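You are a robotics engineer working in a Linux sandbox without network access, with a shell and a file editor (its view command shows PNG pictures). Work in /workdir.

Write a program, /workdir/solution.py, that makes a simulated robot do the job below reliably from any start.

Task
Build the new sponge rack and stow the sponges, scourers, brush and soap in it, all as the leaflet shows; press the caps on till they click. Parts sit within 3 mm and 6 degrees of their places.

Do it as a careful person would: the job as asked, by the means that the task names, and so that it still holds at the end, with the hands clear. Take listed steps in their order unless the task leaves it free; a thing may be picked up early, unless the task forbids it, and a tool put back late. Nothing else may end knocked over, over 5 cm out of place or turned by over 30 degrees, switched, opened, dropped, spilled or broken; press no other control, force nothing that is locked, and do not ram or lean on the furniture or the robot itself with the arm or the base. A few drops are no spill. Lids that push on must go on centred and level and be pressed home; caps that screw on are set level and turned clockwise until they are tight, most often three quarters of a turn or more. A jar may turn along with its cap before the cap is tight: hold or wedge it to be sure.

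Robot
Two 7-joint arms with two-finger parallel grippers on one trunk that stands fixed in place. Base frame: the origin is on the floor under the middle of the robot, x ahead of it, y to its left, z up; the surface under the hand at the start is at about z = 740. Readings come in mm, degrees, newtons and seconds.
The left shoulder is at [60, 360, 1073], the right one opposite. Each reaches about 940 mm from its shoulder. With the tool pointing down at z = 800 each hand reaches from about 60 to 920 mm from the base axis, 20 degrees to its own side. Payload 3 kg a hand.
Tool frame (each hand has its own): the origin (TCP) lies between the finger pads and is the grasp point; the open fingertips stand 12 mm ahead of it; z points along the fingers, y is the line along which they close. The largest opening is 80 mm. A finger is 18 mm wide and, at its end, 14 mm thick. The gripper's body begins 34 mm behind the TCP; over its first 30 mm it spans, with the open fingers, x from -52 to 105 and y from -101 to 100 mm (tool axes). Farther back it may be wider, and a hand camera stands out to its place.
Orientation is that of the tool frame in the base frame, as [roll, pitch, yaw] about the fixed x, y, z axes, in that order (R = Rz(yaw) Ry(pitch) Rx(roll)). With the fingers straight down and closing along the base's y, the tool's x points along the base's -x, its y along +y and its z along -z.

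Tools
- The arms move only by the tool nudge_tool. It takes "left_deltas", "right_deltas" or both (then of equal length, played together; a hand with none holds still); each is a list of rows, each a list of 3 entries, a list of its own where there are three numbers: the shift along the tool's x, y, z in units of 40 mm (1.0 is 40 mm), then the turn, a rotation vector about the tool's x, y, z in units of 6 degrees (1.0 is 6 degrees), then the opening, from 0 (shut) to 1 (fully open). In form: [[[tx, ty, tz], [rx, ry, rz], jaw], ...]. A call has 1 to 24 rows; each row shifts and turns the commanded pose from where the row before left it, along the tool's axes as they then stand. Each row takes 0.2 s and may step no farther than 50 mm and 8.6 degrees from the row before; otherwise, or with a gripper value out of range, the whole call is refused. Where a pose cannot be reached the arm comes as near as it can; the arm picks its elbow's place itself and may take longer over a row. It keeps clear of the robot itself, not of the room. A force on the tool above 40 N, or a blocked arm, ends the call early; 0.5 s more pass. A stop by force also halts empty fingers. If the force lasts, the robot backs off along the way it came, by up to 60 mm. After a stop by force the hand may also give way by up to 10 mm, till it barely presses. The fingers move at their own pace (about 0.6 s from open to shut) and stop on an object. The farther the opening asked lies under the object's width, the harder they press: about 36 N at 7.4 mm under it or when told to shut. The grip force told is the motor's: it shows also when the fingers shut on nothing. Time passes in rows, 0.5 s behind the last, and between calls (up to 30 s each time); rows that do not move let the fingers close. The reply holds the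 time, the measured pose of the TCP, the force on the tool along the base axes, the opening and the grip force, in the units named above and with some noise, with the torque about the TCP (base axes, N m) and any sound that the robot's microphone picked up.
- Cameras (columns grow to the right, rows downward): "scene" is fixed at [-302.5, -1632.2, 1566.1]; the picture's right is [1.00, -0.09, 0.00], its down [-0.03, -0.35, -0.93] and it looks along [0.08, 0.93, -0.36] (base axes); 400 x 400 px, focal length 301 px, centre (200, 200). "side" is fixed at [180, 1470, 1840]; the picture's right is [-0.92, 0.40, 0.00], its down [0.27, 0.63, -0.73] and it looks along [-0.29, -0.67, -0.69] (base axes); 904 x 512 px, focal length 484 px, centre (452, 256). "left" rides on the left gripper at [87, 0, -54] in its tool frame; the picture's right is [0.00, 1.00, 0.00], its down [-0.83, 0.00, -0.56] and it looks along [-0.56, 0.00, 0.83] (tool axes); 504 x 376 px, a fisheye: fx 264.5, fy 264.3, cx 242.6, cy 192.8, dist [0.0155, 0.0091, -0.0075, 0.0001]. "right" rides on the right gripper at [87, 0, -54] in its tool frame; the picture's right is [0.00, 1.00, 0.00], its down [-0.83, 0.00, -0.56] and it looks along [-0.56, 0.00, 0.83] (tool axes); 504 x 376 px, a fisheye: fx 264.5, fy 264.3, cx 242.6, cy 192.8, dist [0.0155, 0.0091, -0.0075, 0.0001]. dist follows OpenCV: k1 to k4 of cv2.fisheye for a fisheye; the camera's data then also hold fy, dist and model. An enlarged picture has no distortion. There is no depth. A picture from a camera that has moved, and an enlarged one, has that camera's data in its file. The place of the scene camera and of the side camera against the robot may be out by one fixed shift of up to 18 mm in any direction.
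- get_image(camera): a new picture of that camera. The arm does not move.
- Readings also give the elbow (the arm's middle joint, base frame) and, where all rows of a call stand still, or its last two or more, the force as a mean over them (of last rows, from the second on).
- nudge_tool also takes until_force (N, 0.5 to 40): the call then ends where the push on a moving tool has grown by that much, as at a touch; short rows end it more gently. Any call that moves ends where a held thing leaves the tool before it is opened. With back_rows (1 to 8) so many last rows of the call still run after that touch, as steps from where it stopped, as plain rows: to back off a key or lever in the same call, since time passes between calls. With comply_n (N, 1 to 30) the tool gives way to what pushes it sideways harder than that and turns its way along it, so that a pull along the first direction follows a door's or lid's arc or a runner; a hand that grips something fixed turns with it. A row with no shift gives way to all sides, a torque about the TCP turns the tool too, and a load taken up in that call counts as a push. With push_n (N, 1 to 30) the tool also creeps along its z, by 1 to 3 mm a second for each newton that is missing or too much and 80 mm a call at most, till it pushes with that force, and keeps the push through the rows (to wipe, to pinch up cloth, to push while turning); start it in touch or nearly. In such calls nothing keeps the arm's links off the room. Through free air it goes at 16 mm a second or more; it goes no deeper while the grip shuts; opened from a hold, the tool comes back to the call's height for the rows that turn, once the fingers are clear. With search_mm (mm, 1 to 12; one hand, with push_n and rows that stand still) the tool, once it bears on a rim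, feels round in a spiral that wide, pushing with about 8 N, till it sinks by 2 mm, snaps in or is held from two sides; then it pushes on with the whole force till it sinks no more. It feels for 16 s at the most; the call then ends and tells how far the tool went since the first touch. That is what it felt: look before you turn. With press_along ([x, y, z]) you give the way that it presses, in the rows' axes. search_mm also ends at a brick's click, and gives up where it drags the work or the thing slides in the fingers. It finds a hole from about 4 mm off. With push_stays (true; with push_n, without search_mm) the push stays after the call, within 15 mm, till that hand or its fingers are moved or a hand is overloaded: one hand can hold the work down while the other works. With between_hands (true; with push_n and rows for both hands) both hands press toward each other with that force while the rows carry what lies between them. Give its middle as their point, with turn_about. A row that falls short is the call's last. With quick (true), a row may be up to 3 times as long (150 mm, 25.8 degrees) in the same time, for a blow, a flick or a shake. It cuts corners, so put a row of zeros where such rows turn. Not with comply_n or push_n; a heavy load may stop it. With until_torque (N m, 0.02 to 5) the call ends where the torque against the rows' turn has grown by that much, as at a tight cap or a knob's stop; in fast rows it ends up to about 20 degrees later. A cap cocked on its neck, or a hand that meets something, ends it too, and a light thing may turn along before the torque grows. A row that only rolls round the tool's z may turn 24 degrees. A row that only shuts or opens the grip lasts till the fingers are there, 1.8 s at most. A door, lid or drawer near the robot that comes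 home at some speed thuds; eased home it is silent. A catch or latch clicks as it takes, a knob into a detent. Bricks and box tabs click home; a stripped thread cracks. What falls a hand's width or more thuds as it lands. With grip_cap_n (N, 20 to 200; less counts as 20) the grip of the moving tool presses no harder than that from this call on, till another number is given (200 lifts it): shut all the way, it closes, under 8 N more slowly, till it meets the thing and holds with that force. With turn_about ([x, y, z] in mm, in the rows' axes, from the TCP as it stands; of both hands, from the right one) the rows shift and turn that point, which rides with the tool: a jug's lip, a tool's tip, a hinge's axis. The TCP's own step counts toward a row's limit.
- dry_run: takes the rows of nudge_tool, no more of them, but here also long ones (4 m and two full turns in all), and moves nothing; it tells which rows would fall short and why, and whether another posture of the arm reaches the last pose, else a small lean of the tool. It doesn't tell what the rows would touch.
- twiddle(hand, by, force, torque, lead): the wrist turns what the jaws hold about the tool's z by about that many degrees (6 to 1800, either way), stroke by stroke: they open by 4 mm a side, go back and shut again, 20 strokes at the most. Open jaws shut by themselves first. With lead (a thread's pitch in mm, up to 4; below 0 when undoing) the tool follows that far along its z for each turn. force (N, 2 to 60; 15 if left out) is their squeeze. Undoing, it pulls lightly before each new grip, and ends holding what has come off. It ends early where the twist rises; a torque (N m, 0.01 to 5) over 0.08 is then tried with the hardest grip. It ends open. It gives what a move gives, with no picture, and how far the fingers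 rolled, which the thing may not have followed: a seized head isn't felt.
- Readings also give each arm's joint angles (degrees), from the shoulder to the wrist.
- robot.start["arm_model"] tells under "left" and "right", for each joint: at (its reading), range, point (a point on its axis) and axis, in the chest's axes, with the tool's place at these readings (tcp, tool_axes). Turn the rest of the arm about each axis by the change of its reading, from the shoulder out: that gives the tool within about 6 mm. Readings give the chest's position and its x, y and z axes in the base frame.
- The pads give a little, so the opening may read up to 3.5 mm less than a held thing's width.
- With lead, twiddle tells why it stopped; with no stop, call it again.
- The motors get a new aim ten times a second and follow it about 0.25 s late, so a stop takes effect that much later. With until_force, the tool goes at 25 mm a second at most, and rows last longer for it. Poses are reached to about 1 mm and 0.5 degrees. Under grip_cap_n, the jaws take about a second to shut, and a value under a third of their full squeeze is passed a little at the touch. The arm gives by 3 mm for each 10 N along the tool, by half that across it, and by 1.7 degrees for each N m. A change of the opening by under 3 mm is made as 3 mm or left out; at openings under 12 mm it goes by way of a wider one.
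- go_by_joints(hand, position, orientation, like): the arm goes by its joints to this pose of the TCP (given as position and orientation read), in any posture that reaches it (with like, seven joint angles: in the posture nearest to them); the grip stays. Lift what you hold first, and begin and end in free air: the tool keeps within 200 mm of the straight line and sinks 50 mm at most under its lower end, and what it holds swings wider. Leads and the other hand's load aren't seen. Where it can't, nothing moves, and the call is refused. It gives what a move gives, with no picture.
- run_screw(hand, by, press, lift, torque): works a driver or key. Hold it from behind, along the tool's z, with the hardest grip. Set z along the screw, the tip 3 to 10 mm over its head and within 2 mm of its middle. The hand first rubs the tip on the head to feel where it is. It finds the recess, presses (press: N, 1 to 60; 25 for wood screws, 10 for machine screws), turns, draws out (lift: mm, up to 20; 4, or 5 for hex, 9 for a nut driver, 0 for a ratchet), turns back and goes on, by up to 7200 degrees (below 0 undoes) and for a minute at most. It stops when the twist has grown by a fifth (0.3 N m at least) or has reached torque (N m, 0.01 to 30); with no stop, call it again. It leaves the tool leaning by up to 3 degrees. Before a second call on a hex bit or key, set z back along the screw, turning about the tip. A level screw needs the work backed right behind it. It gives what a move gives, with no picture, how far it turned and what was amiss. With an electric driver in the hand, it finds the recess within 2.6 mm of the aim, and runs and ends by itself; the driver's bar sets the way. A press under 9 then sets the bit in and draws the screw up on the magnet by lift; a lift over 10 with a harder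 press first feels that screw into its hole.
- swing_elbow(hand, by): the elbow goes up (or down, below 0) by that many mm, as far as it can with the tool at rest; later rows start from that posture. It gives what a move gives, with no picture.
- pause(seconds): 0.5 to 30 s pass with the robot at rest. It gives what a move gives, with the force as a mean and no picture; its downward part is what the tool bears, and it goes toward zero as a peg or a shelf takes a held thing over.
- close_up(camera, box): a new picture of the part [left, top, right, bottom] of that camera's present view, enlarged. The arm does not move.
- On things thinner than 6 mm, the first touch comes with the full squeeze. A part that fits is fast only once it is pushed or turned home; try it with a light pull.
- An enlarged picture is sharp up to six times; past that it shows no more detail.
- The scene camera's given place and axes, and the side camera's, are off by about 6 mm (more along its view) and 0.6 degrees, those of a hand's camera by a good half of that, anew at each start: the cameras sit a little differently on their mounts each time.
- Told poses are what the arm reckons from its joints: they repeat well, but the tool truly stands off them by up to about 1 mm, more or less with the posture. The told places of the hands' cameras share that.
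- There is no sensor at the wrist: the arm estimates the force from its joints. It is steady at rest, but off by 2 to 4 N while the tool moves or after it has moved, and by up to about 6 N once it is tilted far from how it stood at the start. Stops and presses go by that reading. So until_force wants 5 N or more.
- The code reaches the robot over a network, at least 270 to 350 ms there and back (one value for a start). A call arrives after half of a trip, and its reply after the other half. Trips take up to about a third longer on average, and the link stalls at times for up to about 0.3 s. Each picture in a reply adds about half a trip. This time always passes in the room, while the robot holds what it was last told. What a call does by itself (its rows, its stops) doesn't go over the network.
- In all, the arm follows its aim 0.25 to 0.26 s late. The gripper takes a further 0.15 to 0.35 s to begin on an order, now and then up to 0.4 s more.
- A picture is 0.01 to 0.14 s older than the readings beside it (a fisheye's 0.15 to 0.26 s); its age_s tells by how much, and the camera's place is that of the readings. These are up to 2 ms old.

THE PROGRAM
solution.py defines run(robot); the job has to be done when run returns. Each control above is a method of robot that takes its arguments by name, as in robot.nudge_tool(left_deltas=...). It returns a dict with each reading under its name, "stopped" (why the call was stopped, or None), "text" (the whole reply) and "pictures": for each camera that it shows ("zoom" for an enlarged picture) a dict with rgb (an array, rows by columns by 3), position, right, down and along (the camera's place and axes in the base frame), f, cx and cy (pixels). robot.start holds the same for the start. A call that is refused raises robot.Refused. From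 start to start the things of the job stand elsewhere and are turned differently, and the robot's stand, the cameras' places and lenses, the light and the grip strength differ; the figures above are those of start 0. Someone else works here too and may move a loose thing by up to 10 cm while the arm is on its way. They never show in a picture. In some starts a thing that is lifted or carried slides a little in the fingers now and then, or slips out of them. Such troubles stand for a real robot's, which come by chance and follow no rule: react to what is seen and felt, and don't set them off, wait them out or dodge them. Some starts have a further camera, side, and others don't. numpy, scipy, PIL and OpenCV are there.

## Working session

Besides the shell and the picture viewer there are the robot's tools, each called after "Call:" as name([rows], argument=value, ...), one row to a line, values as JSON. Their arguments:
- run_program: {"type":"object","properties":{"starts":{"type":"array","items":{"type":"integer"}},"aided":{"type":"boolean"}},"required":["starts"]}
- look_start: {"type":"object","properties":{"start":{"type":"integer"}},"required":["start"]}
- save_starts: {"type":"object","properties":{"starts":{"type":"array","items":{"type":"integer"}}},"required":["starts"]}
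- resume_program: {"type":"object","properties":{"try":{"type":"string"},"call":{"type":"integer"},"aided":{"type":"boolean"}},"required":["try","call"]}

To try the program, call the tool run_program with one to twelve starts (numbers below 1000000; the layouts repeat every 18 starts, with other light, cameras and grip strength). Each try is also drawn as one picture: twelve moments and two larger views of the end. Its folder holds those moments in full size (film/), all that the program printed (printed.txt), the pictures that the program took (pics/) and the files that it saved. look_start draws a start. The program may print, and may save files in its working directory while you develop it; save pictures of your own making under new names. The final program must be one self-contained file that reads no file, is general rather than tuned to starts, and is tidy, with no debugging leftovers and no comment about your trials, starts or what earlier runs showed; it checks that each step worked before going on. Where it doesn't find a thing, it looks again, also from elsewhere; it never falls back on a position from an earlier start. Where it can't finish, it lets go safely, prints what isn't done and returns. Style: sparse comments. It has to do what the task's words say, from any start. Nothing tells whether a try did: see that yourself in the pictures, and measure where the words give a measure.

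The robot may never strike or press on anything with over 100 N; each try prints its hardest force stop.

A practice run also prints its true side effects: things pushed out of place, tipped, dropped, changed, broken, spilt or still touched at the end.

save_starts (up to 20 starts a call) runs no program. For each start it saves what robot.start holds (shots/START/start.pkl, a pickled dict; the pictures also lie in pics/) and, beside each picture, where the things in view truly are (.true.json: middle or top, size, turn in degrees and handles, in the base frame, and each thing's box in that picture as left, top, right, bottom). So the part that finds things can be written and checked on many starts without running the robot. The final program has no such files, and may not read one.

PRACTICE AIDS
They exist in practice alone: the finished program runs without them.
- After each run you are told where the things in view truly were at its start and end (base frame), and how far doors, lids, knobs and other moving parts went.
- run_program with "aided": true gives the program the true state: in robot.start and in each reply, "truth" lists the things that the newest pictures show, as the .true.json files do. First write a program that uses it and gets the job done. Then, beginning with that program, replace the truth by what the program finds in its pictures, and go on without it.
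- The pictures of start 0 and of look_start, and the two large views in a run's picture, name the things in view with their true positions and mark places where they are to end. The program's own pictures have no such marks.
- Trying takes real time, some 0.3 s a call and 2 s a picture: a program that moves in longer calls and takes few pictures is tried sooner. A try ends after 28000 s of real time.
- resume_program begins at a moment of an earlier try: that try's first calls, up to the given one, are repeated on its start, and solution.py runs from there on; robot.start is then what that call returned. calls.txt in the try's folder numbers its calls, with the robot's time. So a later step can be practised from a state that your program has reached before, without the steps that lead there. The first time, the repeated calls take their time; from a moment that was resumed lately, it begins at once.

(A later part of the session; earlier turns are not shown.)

```bash
cd /workdir; cat src/f_job.py src/g_job.py src/z_run.py
```

```text
# ---------------------------------------------------------------- planning

LIFT, HOVER = 45.0, 35.0


@dataclass(eq=False)
class Slot:
    """A place in the rack: by a point on the part that bears it, or between two such parts."""
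    kind: Kind
    parents: list
    x: float
    height: float           # of its underside above the base's
    depth: float = 0.0      # how far it slides into or onto its parents
    thing: Thing = None
    tries: int = 0
    done: bool = False
    allowance: np.ndarray = field(default_factory=lambda: np.eye(4))

    @property
    def goal(self):
        if not self.parents:
            return self.thing.pose
        first = self.parents[0]
        points = [apply(p.thing.pose, (0, 0, 0 if p.kind.period else p.kind.high[2])) for p in self.parents]
        yaw = heading(first.goal[:3, 0])
        if len(points) > 1 or first.kind.period:
            yaw += wrap(heading(points[1] - points[0] if len(points) > 1 else first.thing.pose[:3, 0]) - yaw, 180)
        return flat(*np.mean(points, 0)[:2], first.goal[2, 3] - first.height + self.height, yaw) @ shift(self.x)


def leaflet_steps(base):
    """The leaflet's steps in order; x runs to the right as seen from the rack's teal front."""
    base = Slot(BASE, [], 0, 0, thing=base)
    pan = Slot(PAN, [base], 0, 7)
    short = [Slot(SHORT_POST, [base], x, 7, 20) for x in (-PITCH, PITCH)]
    lower = Slot(SPONGE_BASKET, short, 0, 31, 32)
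    sponges = [Slot(kind, [lower], x, height) for kind, x, height in
               ((YELLOW, -58, 34), (RED, 58, 34), (GREEN, -58, 62), (BLUE, 58, 58))]
    tall = [Slot(TALL_POST, [post], 0, 61, 18) for post in short]
    upper = Slot(BRUSH_BASKET, tall, 0, 129, 24)
    caps = [Slot(CAP, [post], 0, 159, 10) for post in tall]
    rest = [Slot(kind, [upper], x, 132) for kind, x in ((SCOURER, 87), (SCOURER, 29), (BRUSH, -29), (SOAP, -87))]
    return [[pan], short, [lower], sponges[:2], sponges[2:], tall, [upper], caps, rest]


@dataclass
class Way:
    """Which hand takes a thing, how, and where it is put down."""
    arm: Arm
    grip: np.ndarray
    width: float
    opening: float
    goal: np.ndarray = None
    depth: float = 0.0
    final: bool = False


def alike(kind, pose):
    """All poses in which the thing sits as it does in this one."""
    return [pose @ turn(Z, yaw) for yaw in range(0, 360, kind.period or 15)]


def miss(kind, pose, goal):
    """How a thing misses its goal: sideways, by its highest corner, and in degrees."""
    turned = min(gap(pose, same)[1] for same in alike(kind, goal)) if kind.period else angle(pose[:3, 2], goal[:3, 2])
    high = abs(apply(pose, kind.hull) - apply(goal, kind.hull))[:, 2].max()
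    return (apply(pose, kind.middle) - apply(goal, kind.middle)) * [1, 1, 0], high, turned


def backed(tool, distance):
    """The tool drawn back as nearly upward as it can without its fingers moving sideways."""
    return shift(*distance * unit(Z - tool[:3, 1] * tool[2, 1])) @ tool


def grips(kind, pose):
    """Ways to take the thing where it lies, as (cost, tool in its frame, width)."""
    lying = 35 < tilt(pose) < 145
    across = heading(np.cross(pose[2, :3], Z)) + 90 if 1 < tilt(pose) < 179 else 0
    for rank, (point, way, width) in enumerate(kind.holds):
        yaws = (way, way + 180) if way is not None else across + np.arange(0, 360, 180 if lying else 15)
        leans = range(-180, 180, 15) if kind.rolls else range(-45, 46, 15) if way is None else (0, -10, 10, -20, 20)
        for yaw, lean, back in itertools.product(yaws, leans, (0, 3, 5.5) if kind.rolls and lying else (0, 2.5) if kind is CAP or kind.soft else (0,)):
            grip = tool_down(point, yaw, lean) @ shift(z=-3 - back)
            tool = pose @ grip
            slant = angle(tool[:3, 2], -Z)
            if slant < 50 and abs(tool[2, 1]) < 0.5:
                yield 4 * rank + 0.4 * slant + 0.6 * abs(lean) + 2 * back + 60 * abs(tool[2, 1]), grip, width


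class Planner:
    """Finds a hand, a grip and a route that bring a thing from one pose to another."""

    def __init__(self, scene, thing):
        self.scene, self.kind = scene, thing.kind
        self.space = scene.space(thing)
        self.itself = Space([thing.kind.cloud], floor=-1e9)
        self.memory = {}

    def room(self, tool, opening):
        """The clearance of the tool at a thing and on its way there; the hand's counts less than the fingers'."""
        key = tool.round(1).tobytes(), opening
        if key not in self.memory:
            least = self.space.FAR
            for pose in tool, backed(tool, 12), backed(tool, 30):
                if least > 0:
                    least = min(least, self.space.clearance(pose, finger_boxes(opening)), self.space.clearance(pose, HAND) - 3)
            self.memory[key] = least
        return self.memory[key]

    def posture(self, arm, tool):
        key = tool.round(1).tobytes(), arm.side
        if key not in self.memory:
            joints = arm.posture(tool)
            self.memory[key] = joints if joints is not None and self.space.spares(arm, joints) else None
        return self.memory[key]

    def picks(self, pose):
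        found = []
        for cost, grip, width in grips(self.kind, pose):
            if self.itself.clearance(grip, np.append(HAND, finger_boxes(width + 7), 0)) < 1:
                continue
            rooms = [(self.room(pose @ grip, width + spare), spare) for spare in (4, 8, 13, 20)]
            room, spare = max(rooms, key=lambda option: min(option[0], option[1] / 2))
            if room > 0.5:
                found.append((cost + 5 * max(0, 6 - min(room, spare / 2)), grip, width, min(width + spare, OPEN)))
        return found

    def way(self, pose, goals, depth=0.0, favourite=None):
        options = []
        for (cost, grip, width, opening), arm in itertools.product(self.picks(pose), self.scene.arms):
            tool = pose @ grip
            span = norm((tool[:3, 3] - arm.shoulder)[:2])
            twist = abs(wrap(heading(tool[:3, 1]) - 90 - heading(tool[:3, 3] - arm.shoulder)))
            cost += twist / 10 + max(0, span - 650) / 10 + 30 * (arm is not favourite)
            options.append((cost, Way(arm, grip, width, opening, depth=depth)))
        best = None
        for cost, way in sorted(options, key=lambda option: option[0]):
            if best and cost >= best[0]:
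                break
            arm, tool = way.arm, pose @ way.grip
            if self.posture(arm, tool) is None:
                continue
            ends = [(gap(tool, goal @ way.grip)[1] / 10 + 6 * max(0, 4 - self.room(goal @ way.grip, way.width + 6)), goal)
                    for goal in goals if self.room(goal @ way.grip, way.width + 6) > 0.3]
            for extra, goal in sorted(ends, key=lambda end: end[0]):
                if best and cost + extra >= best[0]:
                    break
                if self.posture(arm, goal @ way.grip) is not None and self.carries(way, tool, goal @ way.grip):
                    way.goal, best = goal, (cost + extra, way)
                    break

    def carries(self, way, start, end):
        arm, lifted, above = way.arm, raised(start, LIFT), raised(end, way.depth + HOVER)
        joints = self.space.trace(arm, self.posture(arm, start), between(start, lifted, 30))
        route = joints is not None and self.space.route(arm, lifted, joints, above, way.width, (self.kind, way.grip))
        return bool(route) and self.space.trace(arm, route[1], between(above, end, 30)) is not None

    def spots(self, near):
        """Roomy places on the mats, handy ones first."""
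        reach = norm(self.kind.hull[:, :2]).max() + 4
        spots = np.vstack([np.zeros((0, 3))] + [apply(pose, box(*(np.arange(reach - h, h - reach, 10) for h in half), (0,)).reshape(-1, 3))
                                                for pose, half in self.scene.mats])
        points = self.space.points
        room = cKDTree(points[(points[:, 2] > MAT + 2), :2]).query(spots[:, :2])[0] - reach
        chosen = []
        for k in np.argsort(norm(spots - near) / 5 - np.minimum(room, 90)):
            if room[k] > 8 and all(norm(spots[k] - other) > 60 for other in chosen):
                chosen.append(spots[k])
        return chosen[:6]

    def detour(self, pose, goals, depth, favourite):
        """A way to a place on a mat from where the thing can be taken better."""
        kind, upturned = self.kind, tilt(pose) > 135
        for spot in self.spots((pose[:3, 3] + goals[0][:3, 3]) / 2):
            rests = [flat(*spot, yaw) for yaw in ((0, 90, 45, 135) if kind.period else (0,))]
            if kind.rolls:
                rests += [flat(*spot, yaw) @ kind.lies(0, True)[0] for yaw in range(0, 360, 45)]
            for rest in rests:
                same = alike(kind, rest)
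                way = self.way(pose, same, 0, favourite)
                if way and (upturned or self.way(way.goal, goals, depth, favourite)):
                    return way


# ---------------------------------------------------------------- the job

@dataclass
class Hold:
    """A thing in a hand: where it came from, and what the gripper read on taking it."""
    thing: Thing
    way: Way
    origin: np.ndarray
    width: float
    squeeze: float


class Job(Scene):
    def __init__(self, robot):
        super().__init__(robot)
        self.steps = leaflet_steps(self.base)
        self.slots = sum(self.steps, [])
        self.hold = None
        self.clicked = set()

    def plan(self, things, slot, favourite):
        """One of the things and a way for it: to the slot if possible, else to a place on the way."""
        goals = alike(slot.kind, slot.allowance @ slot.goal)
        planners = [Planner(self, thing) for thing in things]
        for method in Planner.way, Planner.detour:
            for thing, planner in zip(things, planners):
                way = method(planner, thing.pose, goals, slot.depth, favourite)
                if way:
                    way.final = method is Planner.way
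                    return thing, way
        raise Trouble(f'no hand can bring the {slot.kind.name} to its place')

    def confirm(self, thing, views, reach):
        pose, share = self.refine(thing, views, reach)
        if share < thing.kind.good * 0.6:
            raise Trouble(f'the {thing.kind.name} is no longer where it was')
        thing.pose = pose

    def pick(self, thing, way, views):
        arm, kind = way.arm, thing.kind
        above = np.clip(34 - apply(inverse(way.grip), kind.hull)[:, 2].min(), LIFT, 70)
        self.use(arm)
        self.travel(arm, backed(thing.pose @ way.grip, above))
        arm.grip(way.opening)
        view = arm.look(thing.outline())
        self.confirm(thing, [view], 2.0)
        self.confirm(thing, views + [view], 3.0)
        tool = thing.pose @ way.grip
        arm.go(backed(tool, above))
        if not arm.feel(tool, stride=4) and gap(arm.pose, tool)[0] > 2:
            raise Trouble(f'the fingers met something above the {kind.name}')
        pose, share = fit(kind.shape, thing.pose, [arm.look(thing.outline())], shift(*thing.centre),
                          [1.5, 1.5, 0.3, 0, 0, 1], 5, max(kind.rough, 0.8), 0.2)
        off = apply(inverse(arm.pose) @ pose @ way.grip, 3 * Z) - 3 * Z
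        if share < kind.good * 0.4 or norm(off) > 4:
            raise Trouble(f'the {kind.name} is not between the fingers')
        for force in (20,) if kind.soft else (20, 200):
            arm.grip(max(way.width - 12, 0), force)
        if not max(way.width - (14 if kind.soft else 4), 1) < arm.width < way.width + 3 or arm.squeeze < 1:
            raise Trouble(f'the fingers have no proper hold of the {kind.name}')
        way.grip = way.grip @ shift(-off[0], 0, -off[2])
        self.hold, thing.placed = Hold(thing, way, arm.pose @ inverse(way.grip), arm.width, arm.squeeze), False
        arm.go(raised(arm.aim, LIFT), stride=8)

    def holding(self):
        arm = self.hold.way.arm
        return arm.width > 0.5 * self.hold.width and arm.squeeze > 0.25 * self.hold.squeeze

    def check_grip(self):
        """Looks how the thing hangs in the hand: it may have slid or swung in the fingers."""
        thing, way = self.hold.thing, self.hold.way
        arm, kind = way.arm, thing.kind
        if not self.holding():
            raise Trouble(f'the {kind.name} has slipped out')
        thing.pose = before = arm.pose @ inverse(way.grip)
        view = arm.look(thing.outline(), 20)
        shape = kind.shape.squeezed(way.grip[:3, 1], arm.width / way.width) if kind.soft else kind.shape
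        centre = arm.pose @ swing(Z, unit(arm.pose[2, :3] * [1, 0, 1]))

        def best(xs, leans, freedom):
            found = []
            for x, z, lean in itertools.product(xs, (0, -4, -8, -12), leans):
                guess = about(centre, shift(x, 0, z) @ turn(Y, lean)) @ before
                pose, share = fit(shape, guess, [view], centre, [1, 0.3, 2.5, 0.5, freedom, 0.5], 3.5, max(kind.rough, 0.6), 0.15)
                found.append((share * (1 + 0.012 * z), pose))
            return max(found, key=lambda option: option[0])

        share, pose = best((0,), (0,), kind.turn_for(1))
        if share < kind.good:
            swung = kind.turn_for(5)
            other = best((0, -4, 4), {0, -swung, swung}, swung / 2)
            share, pose = other if other[0] > 1.25 * share else (share, pose)
        if share < 0.15:
            raise Trouble(f'the {kind.name} does not hang in the hand as it should')
        if norm(apply(pose, kind.hull) - apply(before, kind.hull)).max() > 1.5 + 2 * kind.rough:
            thing.pose, way.grip = pose, inverse(pose) @ arm.pose

    def place(self, thing, way):
        arm, kind, depth = way.arm, thing.kind, way.depth
        space = self.space(thing)
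        self.check_grip()
        self.travel(arm, raised(way.goal @ way.grip, depth + HOVER), space, (kind, way.grip))
        arm.heard = ''
        for aside in [np.zeros(3), *ring(1.3, 0, 4)[:4]][:5 if depth else 2]:
            self.check_grip()
            tool = shift(*aside) @ way.goal @ way.grip
            if space.room(tool, way.width + 6) < -2:
                raise Trouble(f'the {kind.name} has slid too far in the fingers')
            arm.go(raised(tool, depth + HOVER - 5))
            if self.lower(arm, tool, depth) or not self.holding():
                thing.pose = arm.pose @ inverse(way.grip)
                return self.release(arm, way.width + 6)
            arm.go(raised(tool, depth + HOVER), stride=8)
        raise Trouble(f'the {kind.name} does not go down into its place')

    def lower(self, arm, tool, depth):
        """Feels the held thing down into place, past light touches; tells whether it got there."""
        if arm.feel(raised(tool, depth + 6), stride=4):
            goal = arm.aim @ inverse(arm.pose) @ raised(tool, -2 if depth else -0.5)
            for force in (8, 12, 12) if depth else (7,):
                before = arm.pose[2, 3]
                if arm.feel(goal, force, 2.5) or (arm.pose - tool)[2, 3] < 3 or arm.pose[2, 3] > before - 1:
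                    break
        return (arm.pose - tool)[2, 3] < 4.5 and arm.width < self.hold.width + 2

    def release(self, arm, opening):
        arm.grip(opening)
        self.hold = None
        arm.feel(backed(arm.aim, 20), 10, 5)
        arm.go(backed(arm.aim, 45))
        arm.grip(OPEN)

    def press(self, cap):
        """Presses a cap home with the shut fingertips, until it clicks."""
        top = apply(cap.pose, (0, 0, CAP.high[2] + 12))
        space = self.space(cap)
        tools = [(arm, tool_down(top, yaw)) for arm in (self.active, self.other(self.active)) for yaw in range(-180, 180, 15)]
        tools.sort(key=lambda option: gap(option[0].aim, option[1])[1] + 500 * (option[0] is not self.active))
        arm, tool = next(((arm, tool) for arm, tool in tools if space.room(tool, 0) > 8
                          and space.route(arm, arm.aim, arm.joints, raised(tool, 30), OPEN)
                          and arm.posture(raised(tool, -25)) is not None), (None, None))
        if not arm:
            raise Trouble('no hand can press the cap')
        self.use(arm)
        self.travel(arm, raised(tool, 30))
        arm.grip(0)
        arm.heard = ''
        arm.go(raised(tool, 6), stride=8)
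        for force in 18, 28, 35:
            arm.feel(raised(tool, -28), force, 1.5)
            arm.go(raised(tool, 6), stride=8)
            if clicks(arm.heard):
                self.clicked.add(cap)
                break
        arm.go(raised(tool, 45))
        arm.grip(OPEN)

    def put_back(self):
        thing, way = self.hold.thing, self.hold.way
        tool = self.hold.origin @ way.grip
        self.travel(way.arm, raised(tool, LIFT), self.space(thing), (thing.kind, way.grip))
        way.arm.feel(tool, stride=3)
        thing.pose = way.arm.pose @ inverse(way.grip)
        self.release(way.arm, way.opening)

    def recover(self):
        """After a mishap: brings back what the hand holds, or finds what fell, and gets the hand clear."""
        hold, arm = self.hold, self.active
        if hold and self.holding():
            return self.put_back()
        if hold:
            self.hold, hold.thing.pose = None, arm.pose @ inverse(hold.way.grip)
            self.doubt()
        if self.space().room(arm.aim, OPEN) < 10:
            if arm.squeeze > 1 and arm.width > 1:
                arm.grip(arm.width + 8)
            arm.go(backed(arm.aim, 45), stride=8)
        if arm.jaw < OPEN:
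            arm.grip(OPEN)
        if hold:
            self.search(hold.thing)

    def doubt(self):
        """Has the things looked at again that lie on top in the rack."""
        placed = [slot for slot in self.slots if slot.done]
        for slot in placed:
            above = [other.thing for other in placed if other.height > slot.height]
            spots = [slot.thing.centre * [1, 1, 0] + thing.centre * Z for thing in above]
            slot.done = any(thing.holds(spot) or slot.thing.holds(thing.centre * [1, 1, 0] + slot.thing.centre * Z)
                            for thing, spot in zip(above, spots))

    def sits(self, slot, slack=1.0):
        aside, high, turned = miss(slot.kind, slot.thing.pose, slot.goal)
        return norm(aside) < 3 * slack and high < (5 if slot.kind.soft else 3.8) * slack and turned < 6 * slack

    def advance(self, slot):
        """Takes a step nearer to having the slot filled, or finds that it is."""
        if slot.thing and slot.thing.placed:
            self.locate(slot.thing, self.active)
            if self.sits(slot, (0.85, 0.85, 0.9, 1.0, 1.2, 2.5)[min(slot.tries, 5)]) or slot.thing in self.clicked:
                slot.thing.placed = True
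                if slot.kind is CAP and slot.thing not in self.clicked:
                    self.press(slot.thing)
                slot.done = True
                return
            aside = miss(slot.kind, slot.thing.pose, slot.goal)[0]
            slot.allowance = shift(*-0.35 * aside * (norm(aside) < 6 and not slot.depth))
        slot.tries += 1
        things = [slot.thing] if slot.thing else [t for t in self.stock if t.kind is slot.kind and all(s.thing is not t for s in self.slots)]
        for thing in things:
            if thing.pose is None:
                self.search(thing)
        things.sort(key=lambda t: t.centre[1] * np.sign(self.base.centre[1] - slot.goal[1, 3]) * (-1) ** (slot.tries // 3))
        thing, way = self.plan(things, slot, self.active)
        for parent in slot.parents:
            self.locate(parent.thing, way.arm)
        views = self.locate(thing, way.arm)
        _, way = self.plan([thing], slot, way.arm)
        self.pick(thing, way, views)
        slot.thing = thing
        self.place(thing, way)
        thing.placed = way.final
        if way.final and clicks(way.arm.heard):
            self.clicked.add(thing)

    def finish(self):
        for attempt in range(3):
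            try:
                self.take_stock()
                break
            except Trouble as trouble:
                if attempt == 2:
                    raise
                print(f'{trouble}; looking again')
                self.rearrange(self.active, self.active.aim)
        self.work()
        self.doubt()
        self.work()

    def leave(self):
        """Puts down what a hand still holds and takes both hands away."""
        if self.hold:
            with suppress(Trouble):
                self.put_back()
        if self.hold:
            arm = self.active
            arm.feel(raised(arm.aim, TABLE - arm.aim[2, 3]), stride=5)
            self.release(arm, self.hold.way.opening)
        self.recover()
        for arm in sorted(self.arms, key=lambda arm: arm is not self.active):
            self.park(arm)

    def report(self):
        faults = [f'the {slot.kind.name} is not in the rack' if not slot.done else
                  'a cap has not clicked' if slot.kind is CAP and slot.thing not in self.clicked else
                  None if self.sits(slot) else f'the {slot.kind.name} sits off its place' for slot in self.slots]
        print('Not done: ' + '; '.join(filter(None, faults)) if any(faults) else 'The rack is built and filled.')

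    def work(self):
        """Goes through the leaflet's steps; a slot that gives trouble waits for the others of its step."""
        mishaps = dict.fromkeys(self.slots, 0)
        while not all(slot.done for slot in self.slots):
            step = next(step for step in self.steps if not all(slot.done for slot in step))
            slot = min((slot for slot in step if not slot.done), key=lambda slot: (not slot.thing, mishaps[slot]))
            if slot.tries + mishaps[slot] > 16:
                raise Trouble(f'the {slot.kind.name} will not go into its place')
            try:
                self.recover()
                self.advance(slot)
            except Trouble as trouble:
                print(f'{trouble}; trying again')
                mishaps[slot] += 1


def clicks(sounds):
    return 'snap' in sounds or 'click' in sounds



def run(robot):
    job = Job(robot)
    for stage in job.finish, job.leave:
        try:
            stage()
        except Exception as reason:
            print(f'Cannot go on: {reason}')
    job.report()
```

```bash
cd /workdir; cat src/b_vision.py; cat sim.py; cat ex/log.py; cat ex/e5.py; cat res.py; ls runs
```

```text
# ---------------------------------------------------------------- pictures and edge fitting

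def contrast(a, b, floor=-1.0):
    return np.maximum((a - b) / (a + b + 20), floor)


CUES = {
    'dark': lambda r, g, b: -0.4 * np.log(r + g + b + 60),
    'light': lambda r, g, b: 0.6 * np.log(r + g + b + 60),
    'edge': lambda r, g, b: 0.5 * np.log(np.dstack([r, g, b]) + 20),
    'red': lambda r, g, b: contrast(r, np.maximum(g, b), 0.17),
    'green': lambda r, g, b: contrast(g, np.maximum(r, b), 0.08),
    'blue': lambda r, g, b: contrast(b, np.maximum(r, g), 0.11),
    'yellow': lambda r, g, b: contrast(np.minimum(r, g), b, 0.2),
    'teal': lambda r, g, b: contrast(np.minimum(g, b), r, 0.17),
    'wood': lambda r, g, b: contrast(r, b, 0.13),
}


class View:
    """An enlarged (pinhole) picture of a hand's camera; mount is that camera's calibration."""

    def __init__(self, picture, mount, distance):
        self.rgb = picture['rgb']
        self.f = picture['f']
        self.centre = np.array([picture['cx'], picture['cy']]) - 0.5
        axes = Rotation.from_matrix(np.column_stack([picture[k] for k in ('right', 'down', 'along')]))
        self.told = frame(axes.as_matrix(), picture['position'])
        self.mount = mount
        self.detail = self.f / distance
        self.cues = {}
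        self.free = np.ones(self.rgb.shape[:2], np.uint8)

    @property
    def pose(self):
        return self.told @ self.mount

    @property
    def eye(self):
        return self.pose[:3, 3]

    def project(self, points):
        local = apply(inverse(self.pose), points)
        return local[..., :2] / np.maximum(local[..., 2:], 1.0) * self.f + self.centre

    def on_plane(self, pixels, z):
        pixels = np.asarray(pixels, float)
        rays = np.concatenate([(pixels - self.centre) / self.f, np.ones_like(pixels[..., :1])], -1)
        rays = rays @ self.pose[:3, :3].T
        return self.eye + rays * (z - self.eye[2]) / np.minimum(rays[..., 2:], -1e-3)

    def scale(self, points):
        """Pixels to the millimetre."""
        return self.f / np.maximum((points - self.eye) @ self.pose[:3, 2], 20)

    def sharpen(self, parts):
        """Doubles the detail with enlarged parts of the same view."""
        self.rgb = cv2.resize(self.rgb, None, fx=2, fy=2)
        self.free = cv2.resize(self.free, None, fx=2, fy=2)
        self.f, self.centre, self.detail = 2 * self.f, 2 * self.centre + 0.5, 2 * self.detail
        total, weights = 8 * np.float32(self.rgb), np.full((*self.free.shape, 1), 8.0)
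        for part in parts:
            corners = box((0, part.rgb.shape[1] - 1), (0, part.rgb.shape[0] - 1), (0,))[:, :2]
            rays = np.column_stack([(corners - part.centre) / part.f, np.ones(4)]) * 500
            warp = cv2.getPerspectiveTransform(np.float32(corners), np.float32(self.project(apply(part.pose, rays))))
            inner = ndimage.distance_transform_cdt(np.pad(part.free[1:-1, 1:-1], 1)).astype(np.float32)
            rgb, weight = (cv2.warpPerspective(image, warp, self.free.shape[::-1]) for image in (part.rgb, inner))
            gain = self.rgb[weight > 1].mean(0) / (rgb[weight > 1].mean(0) + 1e-3)
            total += rgb * gain * weight[..., None]
            weights += weight[..., None]
        self.rgb = np.uint8(np.clip(total / weights + 0.5, 0, 255))

    def hide(self, corners):
        """Leaves out what a convex body covers."""
        hull = cv2.convexHull(np.clip(self.project(corners), -9000, 9000).astype(np.int32))
        cv2.fillConvexPoly(self.free, hull, 0)

    def without(self, bodies):
        other = copy.copy(self)
        other.free = self.free.copy()
        for corners in bodies:
            other.hide(corners)
        return other

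    def cropped(self, points, margin):
        """The part of the picture round the points."""
        pixels, size, other = self.project(points), np.array(self.free.shape[::-1]), copy.copy(self)
        low = np.clip(pixels.min(0) - margin * self.detail, 0, size - 16).astype(int)
        high = np.clip(pixels.max(0) + margin * self.detail, low + 16, size).astype(int)
        window = slice(low[1], high[1]), slice(low[0], high[0])
        other.rgb, other.free, other.centre, other.cues = self.rgb[window], self.free[window].copy(), self.centre - low, {}
        return other

    def shows(self, pixels):
        return sample(self.free, pixels, cv2.INTER_NEAREST) > 0

    def cue(self, name, pixels, blur=0.0):
        """The named cue's values at the pixels."""
        if name not in self.cues:
            rgb = self.rgb.astype(np.float32)
            if name in TEXTURES:
                image = TEXTURES[name](np.log(rgb.sum(2) + 60), self.detail)
            else:
                image = CUES[name](*cv2.GaussianBlur(rgb, (0, 0), 0.7 + 0.08 * self.detail).transpose(2, 0, 1))
            self.cues[name] = np.int16(image * 4000)
        image = cv2.GaussianBlur(self.cues[name], (0, 0), blur) if blur else self.cues[name]
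        return sample(image, pixels, border=cv2.BORDER_REPLICATE) / np.float32(4000)


def grain(light, scale):
    """Fine texture that runs every way, as on wire wool."""
    fine = cv2.GaussianBlur(light, (0, 0), 0.4 + 0.15 * scale)
    gx, gy = (cv2.Scharr(fine, cv2.CV_32F, *d) / 32 for d in ((1, 0), (0, 1)))
    xx, yy, xy = (cv2.GaussianBlur(m, (0, 0), 1 + 0.7 * scale) for m in (gx * gx, gy * gy, gx * gy))
    return np.minimum(np.sqrt(np.maximum((xx + yy) / 2 - np.hypot((xx - yy) / 2, xy), 0)) * (3 + 2 * scale), 0.8)


def mesh(light, scale):
    """Texture that fills an area, as a basket's wires do."""
    fine = cv2.GaussianBlur(light, (0, 0), 0.5 + 0.2 * scale) - cv2.GaussianBlur(light, (0, 0), 0.5 + 2 * scale)
    energy = cv2.resize(cv2.GaussianBlur(fine ** 2, (0, 0), 3 * scale), None, fx=0.5 / scale, fy=0.5 / scale)
    wide, narrow = (cv2.getStructuringElement(cv2.MORPH_ELLIPSE, (n, n)) for n in (19, 13))
    return cv2.resize(0.2 * np.log(4e-4 + cv2.dilate(cv2.erode(energy, wide), narrow)), light.shape[::-1])


TEXTURES = {'grain': grain, 'mesh': mesh}


def sample(image, pixels, how=cv2.INTER_LINEAR, border=cv2.BORDER_CONSTANT):
    spots = np.asarray(pixels, np.float32).reshape(-1, 2)
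    padded = np.zeros((len(spots) // 1024 + 1, 1024, 2), np.float32)
    padded.reshape(-1, 2)[:len(spots)] = spots
    values = cv2.remap(image, padded, None, how, borderMode=border)
    return values.reshape(-1, *image.shape[2:])[:len(spots)].reshape(np.shape(pixels)[:-1] + image.shape[2:])


class Shape:
    """What of a thing makes edges: convex bodies, wires, and rims that show from the side they face."""

    def __init__(self):
        self.points = np.zeros((0, 3))
        self.parts = []

    def add(self, kind, points, cue='edge', facing=None):
        self.parts.append((len(self.points) + np.arange(len(points)), kind, cue, facing))
        self.points = np.vstack([self.points, points])
        return self

    def body(self, points, cue='edge'):
        return self.add('body', points, cue)

    def rim(self, points, facing=None, cue='edge'):
        return self.add('rim', points, cue, facing)

    def wire(self, a, b, radius, cue='light'):
        ends = np.vstack([ring(radius, z, 8) for z in (0, norm(np.subtract(b, a)))])
        return self.add('wire', apply(shift(*a) @ swing(Z, np.subtract(b, a)), ends), cue)

    def only(self, parts):
        other = Shape()
        for ids, *rest in self.parts[parts]:
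            other.add(rest[0], self.points[ids], *rest[1:])
        return other

    def squeezed(self, axis, factor):
        other = copy.copy(self)
        other.points = self.points - np.outer(self.points @ axis, axis) * (1 - factor)
        return other

    def cloud(self, step=4.0):
        """Points all over the thing."""
        spots = []
        for ids, kind, _, _ in self.parts:
            corners = self.points[ids]
            if kind == 'rim':
                faces = np.stack([corners[:-1], corners[1:], corners[1:]], 1)
            else:
                faces = corners[ConvexHull(corners, qhull_options='QJ').simplices]
            for face in faces:
                t = np.linspace(0, 1, int(norm(face - np.roll(face, 1, 0)).max() / step * 1.5) + 2)
                u, v = (k.ravel() for k in np.meshgrid(t, t))
                spots.append((np.column_stack([u, v, 1 - u - v]) @ face)[u + v <= 1.001])
        spots = np.vstack(spots)
        spots = spots[np.argsort(-norm(spots - spots.mean(0)))]
        return spots[np.unique(np.floor(spots / step), axis=0, return_index=True)[1]]

    def edges(self, view, pose, spacing, masked=True):
        """Spots on the visible edges, as (vertex, vertex, share), their cues and their outward normals."""
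        pixels = view.project(apply(pose, self.points))
        eye = apply(inverse(pose), view.eye)
        hulls = {k: ids[cv2.convexHull(np.float32(pixels[ids]), clockwise=True, returnPoints=False)[:, 0]]
                 for k, (ids, kind, _, _) in enumerate(self.parts) if kind != 'rim'}
        bodies = {k: norm(self.points[ids].mean(0) - eye) for k, (ids, kind, _, _) in enumerate(self.parts) if kind == 'body'}
        found = []
        for k, (ids, kind, cue, facing) in enumerate(self.parts):
            if cue is None or (facing is not None and unit(eye - self.points[ids[0]]) @ facing < 0.15):
                continue
            line = ids if kind == 'rim' else np.append(hulls[k], hulls[k][0])
            steps = np.diff(pixels[line], axis=0)
            length = np.append(0, np.cumsum(norm(steps) + 1e-9))
            at = np.arange(spacing / 2, length[-1], max(spacing, length[-1] / 600))
            i = np.searchsorted(length, at) - 1
            share = (at - length[i]) / (length[i + 1] - length[i])
            spots = pixels[line[i]] + steps[i] * share[:, None]
            keep = view.shows(spots) if masked else np.ones(len(spots), bool)
            for other, distance in bodies.items() if kind == 'body' else ():
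                if other != k and (distance < bodies[k] or self.parts[other][2] == cue):
                    keep &= ~inside(pixels[hulls[other]], spots)
            if keep.any():
                found.append((line[i][keep], line[i + 1][keep], share[keep], cue, outward(steps[i])[keep]))
        return found


def outward(steps):
    return unit(steps)[:, ::-1] * [-1, 1]


def inside(hull, spots):
    sides = outward(np.roll(hull, -1, 0) - hull)
    return (spots @ sides.T - (sides * hull).sum(1)).max(1, initial=-1e9) < 1.5


class Match:
    """For spots on a shape's edges, the picture's edge within reach (mm)."""

    def __init__(self, shape, pose, view, reach, spacing=7):
        self.shape, self.view = shape, view
        found = shape.edges(view, pose, spacing) or [(np.zeros(0, int), np.zeros(0, int), np.zeros(0), 'dark', np.zeros((0, 2)))]
        self.a, self.b, self.share, self.normals = (np.concatenate([part[k] for part in found]) for k in (0, 1, 2, 4))
        cues = np.concatenate([[part[3]] * len(part[0]) for part in found])
        points = self.points(pose)
        spots, self.scale = view.project(points), view.scale(points)
        spans = reach * self.scale[:, None] + 2
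        offsets = np.arange(-int(spans.max(initial=2)) - 1, int(spans.max(initial=2)) + 2.0)
        strength = np.zeros((len(spots), len(offsets)))
        for cue in set(cues):
            strength[cues == cue] = self.strength(cue, spots[cues == cue], self.normals[cues == cue], offsets)
        middle = strength[:, 1:-1]
        peaks = middle * (middle >= strength[:, :-2]) * (middle > strength[:, 2:]) * (abs(offsets[1:-1]) <= spans)
        rows, k = np.arange(len(spots)), (np.sqrt(peaks) * np.exp(-(offsets[1:-1] / spans) ** 2)).argmax(1)
        low, top, high = (strength[rows, k + d] for d in range(3))
        offset = offsets[k + 1] + np.clip((high - low) / (4 * top - 2 * low - 2 * high + 1e-9), -0.5, 0.5)
        self.targets = spots + self.normals * offset[:, None]
        self.weights = np.clip(peaks[rows, k] / 0.035 - 0.15, 0, 1)

    def points(self, pose):
        a, b = self.shape.points[self.a], self.shape.points[self.b]
        return apply(pose, a + (b - a) * (self.share[:, None]))

    def strength(self, cue, spots, normals, offsets):
        along = normals[:, ::-1] * [1, -1]
        grid = spots[:, None] + normals[:, None] * np.arange(offsets[0] - 1, offsets[-1] + 2)[:, None]
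        profile = sum(self.view.cue(cue, grid + along[:, None] * k) for k in (-3, -1.5, 0, 1.5, 3)) / 5
        fall = profile[:, :-2] - profile[:, 2:]
        return (norm(fall) / 1.7 if cue == 'edge' else np.maximum(fall, 0)) * self.view.shows(grid[:, 1:-1])

    def misfits(self, pose):
        return ((self.view.project(self.points(pose)) - self.targets) * self.normals).sum(1) / self.scale


def adjust(sights, spread, reach, finest, rounds=6):
    """Finds the numbers that draw shapes onto the pictures' edges; spread says how large each is likely to be.

    A sight is (shape, view, the shape's pose as a function of the numbers, the view's own likely offset).
    Gives the numbers and the share of the edges that agree, all sides of a shape counting alike.
    """
    free, count = np.flatnonzero(spread), np.count_nonzero(spread)
    prior = np.diag(1 / np.concatenate([np.array(spread)[free], *[(slack, slack, 0.15) for *_, slack in sights]]) ** 2)
    v, own = np.zeros(len(spread)), np.zeros((len(sights), 3))
    for near in np.geomspace(reach, finest, rounds):
        misfits, slopes, weights, votes = [], [], [], []
        for k, (shape, view, place, _) in enumerate(sights):
            offset = shift(*view.pose[:3, :2] @ own[k, :2])
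            match = Match(shape, offset @ place(v), view, near)
            misfit = match.misfits(offset @ place(v))
            slope = np.zeros((len(misfit), len(prior)))
            for column, step in enumerate(np.eye(len(v))[free]):
                slope[:, column] = (match.misfits(offset @ place(v + 0.01 * step)) - misfit) / 0.01
            slope[:, count + 3 * k:count + 3 * k + 3] = np.column_stack([match.normals, np.ones(len(misfit))])
            misfits.append(misfit + own[k, 2])
            slopes.append(slope)
            weights.append(match.weights)
            votes.append(evenly(match.normals))
        r, jacobian, weight, vote = map(np.concatenate, (misfits, slopes, weights, votes))
        step = np.zeros(len(prior))
        for _ in range(6):
            weighted = jacobian.T * weight / (1 + (2 * (r + jacobian @ step) / near) ** 2) ** 1.5 / (0.4 + near) ** 2
            step = -np.linalg.solve(weighted @ jacobian + prior, weighted @ r + prior @ np.append(v[free], own))
        v[free] += step[:count]
        own += step[count:].reshape(-1, 3)
    return v, (weight * (abs(r + jacobian @ step) < finest)) @ vote / max(vote.sum(), 2.5)


def evenly(normals):
    """Weights by which a long straight edge counts for little more than a short one."""
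    ways = np.round(heading(normals.T) / 45).astype(int) % 8
    return 1 / (np.bincount(ways, minlength=8)[ways] + 4)
< truncated lines 298-328 >
...orm(fall) if cue == 'edge' else fall[..., 0]) - across
        strength = np.clip(fall / (0.08 if cue == 'edge' else 0.05), 0, 1).astype(np.float32) * seen
        strength = cv2.GaussianBlur(cv2.dilate(strength, np.ones((3, 3))), (0, 0), 0.8)
        maps[k] = strength - 0.7 * cv2.blur(strength, (21, 21))
    return maps


def scan(shape, lies, views, region, count):
    """The poses in the region, among the given lies, that the views' edges speak for most, with their scores."""
    cells = grid(region, 0)
    size = np.array(cells.shape[:2])
    scores = np.zeros((len(lies), *size), np.float32)
    heights = np.array([apply(lie, shape.points)[:, 2] for lie in lies])
    levels = np.round((heights.min(1) + heights.max(1)) / 4) * 2
    pad = int(max(norm(apply(lie, shape.points)[:, :2]).max() for lie in lies) / CELL + 0.4 * np.ptp(heights) / CELL) + 8
    for view, level in itertools.product(views, np.unique(levels)):
        seen = view.shows(view.project(cells + level * Z))
        if not seen.any():
            continue
        low, high = np.argwhere(seen).min(0), np.argwhere(seen).max(0) + 1
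        pixels = view.project(grid(region[0] + CELL * np.array([low - pad, high + pad - 0.5]), level))
        maps = {cue: edge_maps(view, cue, pixels) for _, _, cue, _ in shape.parts if cue}
        lively = np.max([m.max(0) for cue, m in maps.items() if cue != 'edge' or len(maps) == 1], 0) > 0.5
        lively = cv2.blur(np.float32(lively), (pad, pad))[pad:-pad, pad:-pad] * pad > 1
        chosen = np.flatnonzero(levels == level)
        scores[chosen] -= 0.15 * seen
        tile = int(np.clip(14 * (view.eye[2] - level) / (np.ptp(heights[chosen[0]]) + 1), 40, 200) / CELL)
        for corner in itertools.product(*map(range, low, high, (tile, tile))):
            (i, j), (m, n) = corner - low, np.minimum(tile, high - corner)
            if not lively[i:i + m, j:j + n].any():
                continue
            middle = cells[corner[0] + m // 2, corner[1] + n // 2]
            for k in chosen:
                marks = template(shape, shift(*middle) @ lies[k], view, level, middle, pad)
                scores[k, corner[0]:corner[0] + m, corner[1]:corner[1] + n] += sum(
                    weight * maps[cue][way, i + di:i + di + m, j + dj:j + dj + n] for weight, cue, way, di, dj in marks)
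        if level == levels.max():
            view.cues.clear()
    best = scores.max(0)
    found, apart = [], max(7, pad // 5)
    while len(found) < count and best.max() > 0.08:
        i, j = np.unravel_index(best.argmax(), size)
        found.append((shift(*cells[i, j]) @ lies[scores[:, i, j].argmax()], best[i, j]))
        best[max(i - apart, 0):i + apart + 1, max(j - apart, 0):j + apart + 1] = 0
    return found


def template(shape, pose, view, level, origin, pad):
    """The shape's edges in a plan at that level, as (weight, cue, heading, cell, cell)."""
    pixels = view.project(apply(pose, shape.points))
    found = shape.edges(view, pose, np.ptp(pixels, axis=0).sum() / 24 + 1, masked=False)
    if not found:
        return []
    a, b, share, normals = (np.concatenate([part[k] for part in found]) for k in (0, 1, 2, 4))
    spots = pixels[a] + (pixels[b] - pixels[a]) * share[:, None]
    at = view.on_plane(spots, level)
    out = view.on_plane(spots + normals, level) - at
    along = unit(view.on_plane(spots + normals[:, ::-1] * [1, -1], level) - at)
    out -= along * (out * along).sum(1, keepdims=True)
    places = np.clip(np.round((at - origin)[:, :2] / CELL).astype(int) + pad, 0, 2 * pad)
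    weights = evenly(normals)
    cues = [part[3] for part in found for _ in part[0]]
    return list(zip((weights / weights.sum()).tolist(), cues, np.round(heading(out.T) / 22.5).astype(int) % 16, *places.T))


"""Kinematic dry run of the job from a saved first state: python sim.py RUN [seed]"""
exec(open('dev.py').read()); exec(open('ex/restore.py').read())
import re,types
def first_state(run): return load(min(glob.glob(f'runs/{run}/state*.pkl'),key=lambda f:int(re.findall(r'state(\d+)',f)[0])))
VERBOSE=[0]; RNG=[np.random.default_rng(0)]; JOB=[None]; N=dict(look=0,call=0,unw=0)
def send(s,poses,**o):
    N['call']+=(len(poses)+23)//24
    for p in poses:
        j=s.reach(p,s.joints)
        if j is None: j=s.reach(p,s.joints,30)
        if j is None: print('   (ik fails)',show(p))
        else: s.joints=j
        s.aim=p; s.pose=p.copy()
    return True
Arm.send=send
def grip(s,opening,force=200):
    if s.squeeze>5 and opening<s.width: return
    s.jaw=opening; s.width=opening; s.squeeze=0; w=getattr(s,'want',None)
    if w and opening<w: s.width=w-.3; s.squeeze=30
    s.want=None
Arm.grip=grip
def rejoin(s,g): s.joints=s.posture(g); s.aim=g; s.pose=g.copy(); N['unw']+=1
Arm.rejoin=rejoin
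def look(s,*a,**k): N['look']+=1; return types.SimpleNamespace(eye=(s.pose@CAMERA)[:3,3])
Arm.look=look
def refine(s,thing,views,*a,**k):
    if not hasattr(thing,'true'): thing.true=thing.pose
    return shift(*RNG[0].normal(0,[.4,.4,.6]))@thing.true@turn(Z,RNG[0].normal(0,.15)),1
Scene.refine=refine
def fit(shape,pose,*a,**k):
    for arm in JOB[0].arms: arm.want=getattr(JOB[0],'width',None)
    return pose,1
Job.check_grip=lambda s:None
_pick=Job.pick
def pick(s,thing,way,views):
    s.width=way.width; _pick(s,thing,way,views); T=thing.pose@way.grip; P=way.goal@way.grip
    line='%s %s %s slant %.0f->%.0f open +%d room %.1f/%.1f'%(thing.kind.name,way.arm.side,'' if way.final else 'DETOUR',angle(T[:3,2],-Z),angle(P[:3,2],-Z),way.opening-way.width,s.space(thing).room(T,way.opening),s.space(thing).room(P,way.width+6))
    if VERBOSE[0] or not way.final: print('  ',line)
Job.pick=pick
_rel=Job.release
def release(s,arm,*a):
    if s.hold: s.hold.thing.true=s.hold.thing.pose=s.hold.way.goal
    _rel(s,arm,*a)
Job.release=release
_feel=Arm.feel
def feel(s,goal,force=7,stride=3):
    if force>=18: s.heard+='snap'
    return _feel(s,goal,force,stride)
Arm.feel=feel
def simulate(run,seed=0,edit=None):
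    RNG[0]=np.random.default_rng(seed); S=JOB[0]=restore(None,first_state(run)); t=time.time(); N.update(look=0,call=0,unw=0)
    if edit: edit(S)
    try: S.work(); S.doubt(); S.work(); S.leave(); print(run,'ok',N,'%.0fs'%(time.time()-t)); return True
    except Trouble as e: print(run,'FAILED',e,[l.kind.name for l in S.slots if not l.done]); return False
if __name__=='__main__':
    VERBOSE[0]='-v' in sys.argv
    for pat in sys.argv[1:]:
        for r in sorted(glob.glob('runs/'+pat)):
            if glob.glob(r+'/state*'): simulate(r[5:])
import pickle, time, traceback
from PIL import Image
LOG=open('log.txt','w'); JLOG=open('joints.txt','w'); TRUTH=[None]; SHOTS=[]; CLOCK=[0,0]
def log(*a): print(f'[{CLOCK[0]} {CLOCK[1]:.0f}s]',*a,file=LOG,flush=True)
def show(p): return np.round([*p[:3,3],heading(p[:3,0]),angle(p[:3,2],Z)],1).tolist()
def pack(v):
    d=dict(v.__dict__); d['cues']={}; d['rgb']=cv2.imencode('.png',v.rgb)[1]; d['free']=cv2.imencode('.png',v.free)[1]; return d
def draw(view,items,label='',spacing=4):
    im=np.clip(255*(view.rgb/230.)**0.8,0,255).astype(np.uint8)
    for shape,pose in items:
        P=apply(pose,shape.points)
        for a,b,s,cue,n in shape.edges(view,pose,spacing):
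            for u in view.project(P[a]+(P[b]-P[a])*s[:,None]): im[int(np.clip(round(u[1]),0,im.shape[0]-1)),int(np.clip(round(u[0]),0,im.shape[1]-1))]=(255,0,60)
    cv2.putText(im,label,(3,14),0,.5,(255,255,0)); return im
def snap(views,kind,pose,label,guess=None):
    n=len(SHOTS); SHOTS.append(label)
    Image.fromarray(np.hstack([draw(v,[(kind.shape,pose)],f'{n} {label}') for v in views])).save(f'f{n:03d}.jpg',quality=88)
    pickle.dump((kind.name,pose,guess,[pack(v) for v in views]),open(f'f{n:03d}.pkl','wb'))
    if TRUTH[0]: pickle.dump(TRUTH[0],open(f't{n:03d}.pkl','wb'))
    return n
def wrap_method(cls,name,after=None,before=None):
    old=getattr(cls,name)
    def new(*a,**k):
        if before: before(*a,**k)
        t=time.process_time()
        try: r=old(*a,**k)
        except Exception as e:
            if not isinstance(e,Trouble) and not getattr(e,'told',0): log('FAILED',traceback.format_exc())
            if not getattr(e,'told',0): log('TROUBLE in',name,e); e.told=1
            raise
        if after: after(r,time.process_time()-t,*a,**k)
        return r
    setattr(cls,name,new)
class Spy:
    def __init__(s,robot): s.r=robot; s.start=robot.start; s.Refused=robot.Refused
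    def __getattr__(s,n):
        def f(**k):
            r=getattr(s.r,n)(**k); CLOCK[0]+=1; CLOCK[1]=r.get('time_s',CLOCK[1])
            side='left' if 'left_deltas' in k or k.get('hand')=='left' else 'right'
            extra={a:b for a,b in r.items() if not a.startswith(('left','right','chest')) and 'times;' not in a and 'so far' not in a and 'stopped in' not in a and a not in('text','pictures','truth','time_s','stopped','taken')}
            if n!='close_up': print(CLOCK[0],n,side,r.get(side+'_position'),r.get(side+'_orientation'),r.get(side+'_joint angles'),r.get(side+'_force'),r.get(side+'_width'),r.get(side+'_grasp_force'),file=JLOG,flush=True)
            if 'truth' in r and n=='close_up': TRUTH[:]=[r['truth']]
            if r.get('stopped') or extra: log('  ',side,str(r['stopped'])[8:80],extra or '',r.get(side+'_position'),r.get(side+'_force'),r.get(side+'_width'))
            return r
        return f
DEPTH=[0]
def inner(*a,**k): DEPTH[0]+=1
def _refine(r,t,s,thing,views,*a,**k):
    DEPTH[0]-=1
    log(' refine',thing.kind.name,show(r[0]),'%.2f'%r[1],np.round(apply(r[0],thing.kind.middle)-thing.centre,1).tolist(),'f%d'%snap(views,thing.kind,r[0],thing.kind.name,thing.pose))
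wrap_method(Scene,'refine',_refine,inner)
def _cand(r,t,s,thing,*a,**k):
    DEPTH[0]-=1; log(' cand',thing.kind.name,[show(p) for p in r[:3]],'%.0fs'%t)
wrap_method(Scene,'candidates',_cand,inner)
_fit=fit; FITS=[]
def fit(shape,pose,views,*a,**k):
    r=_fit(shape,pose,views,*a,**k); FITS.append((shape,views if len(views)<2 else None,r)); del FITS[:-60]
    if not DEPTH[0]:
        kind=[k for k in STOCK+[BASE,LEAFLET] if k.shape is shape]
        if not kind: log(' fit other %.2f'%r[1]); return r
        kind=kind[0]
        log(' fit',kind.name,'%.2f'%r[1],np.round(apply(r[0],kind.middle)-apply(pose,kind.middle),1).tolist(),rotvec(r[0]@inverse(pose)).round(1).tolist(),'f%d'%snap(views,kind,r[0],kind.name+' fit',pose))
    return r
_cg=Job.check_grip
def check_grip(s):
    h=s.hold; before=h.way.arm.pose@inverse(h.way.grip); DEPTH[0]+=1; FITS.clear(); kind=h.thing.kind
    try: _cg(s)
    finally:
        DEPTH[0]-=1
        if FITS:
            p=max((r for _,_,r in FITS),key=lambda r:r[1])[0]; sh=[r[1] for _,_,r in FITS if r[0] is h.thing.pose] or [FITS[0][2][1]]; p=FITS[0][2][0] if h.thing.pose is not None and gap(h.thing.pose,before)[0]<1e-6 else h.thing.pose; k=copy.copy(kind); k.shape=FITS[0][0]
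            if TRUTH[0]:
                T=TRUTH[0]['things'] if isinstance(TRUTH[0],dict) else TRUTH[0]
                t=min(T,key=lambda t:norm(np.array(t['centre'])-h.thing.centre)); a=h.way.arm
                log('  TRUE',t['name'],'in tool',apply(inverse(a.pose),t['centre']).round(1).tolist(),'est',apply(inverse(a.pose),h.thing.centre).round(1).tolist(),t.get('yaw'),t.get('tilt'))
            log(' grip' if gap(h.thing.pose,before)[0]<1e-6 else ' grip SLID',kind.name,np.round(sh,2),'best %.2f'%max(r[1] for _,_,r in FITS),np.round(apply(p,kind.middle)-apply(before,kind.middle),1).tolist(),rotvec(p@inverse(before)).round(1).tolist(),'f%d'%snap(FITS[0][1],k,p,kind.name+' grip',before))
Job.check_grip=check_grip
def _plan(r,t,s,*a):
    thing,w=r; T=thing.pose@w.grip; P=w.goal@w.grip
    log('plan',thing.kind.name,w.arm.side,'' if w.final else 'DETOUR','slant %.0f->%.0f'%(angle(T[:3,2],-Z),angle(P[:3,2],-Z)),'yaw %.0f->%.0f'%(heading(T[:3,1])-90,heading(P[:3,1])-90),'grip',w.grip[:3,3].round().tolist(),'open',w.opening,'goal',show(w.goal),'%.1fs'%t)
wrap_method(Job,'plan',_plan)
wrap_method(Job,'pick',lambda r,t,s,thing,w,*a:log('picked width',w.arm.width,w.arm.squeeze))
wrap_method(Job,'release',None,lambda s,arm,*a:log('release',arm.force,'width',arm.width,'thing',show(s.hold.thing.pose) if s.hold else ''))
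wrap_method(Job,'recover'); wrap_method(Job,'finish'); wrap_method(Job,'leave'); wrap_method(Scene,'measure'); wrap_method(Scene,'rearrange',lambda r,t,s,a,g:log('rearranged',a.side,a.joints.round().tolist()),lambda s,a,g:log('rearrange',a.side,a.joints.round().tolist()))
wrap_method(Job,'press',lambda r,t,s,cap:log('PRESSED',cap in s.clicked))
def state(s):
    return dict(things=[(t.pose,t.placed) for t in [s.base,s.leaflet]+s.stock],mats=s.mats,fixed=s.fixed,clicked=[s.stock.index(t) for t in s.clicked],
      allow=[l.allowance for l in s.slots],slots=[(s.stock.index(l.thing) if l.thing else None,l.tries,l.done) for l in s.slots],active=s.active.side,floor=s.floor,
      arms=[{k:v for k,v in a.__dict__.items() if k not in('robot','reply','lens')} for a in s.arms],lens=[{k:v for k,v in a.lens.items() if k!='rgb'} for a in s.arms],clock=CLOCK[0])
def _adv(s,slot):
    log('== advance',slot.kind.name,slot.tries); pickle.dump(state(s),open('state%d.pkl'%CLOCK[0],'wb'))
wrap_method(Job,'advance',None,_adv)
wrap_method(Scene,'search',None,lambda s,t:log('SEARCH',t.kind.name))
def _sits(r,t,s,slot,*a):
    if not a: return
    o,h,a=miss(slot.kind,slot.thing.pose,slot.goal); log('SITS' if r else 'MISS',slot.kind.name,o[:2].round(1).tolist(),round(h,1),round(a,1))
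wrap_method(Job,'sits',_sits)
wrap_method(Scene,'calibrate',lambda r,t,s,arm,*a:log('cal',arm.side,r[0].round(1).tolist(),'%.2f'%r[1]))
SURVEYS=[]
def _survey(r,t,s,*a):
    pickle.dump(dict(views=[pack(v) for v in r]),open('survey%s.pkl'%(len(SURVEYS) or ''),'wb')); SURVEYS.append(0)
wrap_method(Scene,'survey',_survey)
def _stock(r,t,s):
    d=pickle.load(open('survey.pkl','rb')); d.update(things=[(t.kind.name,t.pose) for t in s.known()],mats=s.mats); pickle.dump(d,open('survey.pkl','wb'))
    log('STOCK',[(t.kind.name,show(t.pose)) for t in s.known()],'mats',[(show(p),h.round().tolist()) for p,h in s.mats],'cpu %.0f'%time.process_time())
wrap_method(Scene,'take_stock',_stock)
_run=run
def run(robot): _run(Spy(robot)); log('END cpu %.0f'%time.process_time(),'MB',__import__('resource').getrusage(0).ru_maxrss//1024)
import sys,base64,zlib,subprocess
b=base64.b64encode(zlib.compress(open(f'runs/{sys.argv[1]}/state{sys.argv[2]}.pkl','rb').read()))
open('ex/tmp.py','w').write(open('ex/restore.py').read()+f'''
import base64,zlib
def run(robot):
    st=pickle.loads(zlib.decompress(base64.b64decode({b!r}))); CLOCK[0]=st['clock']
    S=restore(Spy(robot),st)
    try: S.take_stock=lambda:0; S.finish(); S.leave(); S.report()
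    except Exception as e: log('FAILED',traceback.format_exc())
''')
subprocess.run(['python','build.py','ex/log.py','ex/tmp.py'])
014_start0
015_start0
016_start0
016_start1
017_start0
017_start2
017_start3
017_start4
019_start11
019_start12
019_start16
019_start4
019_start5
019_start6
```

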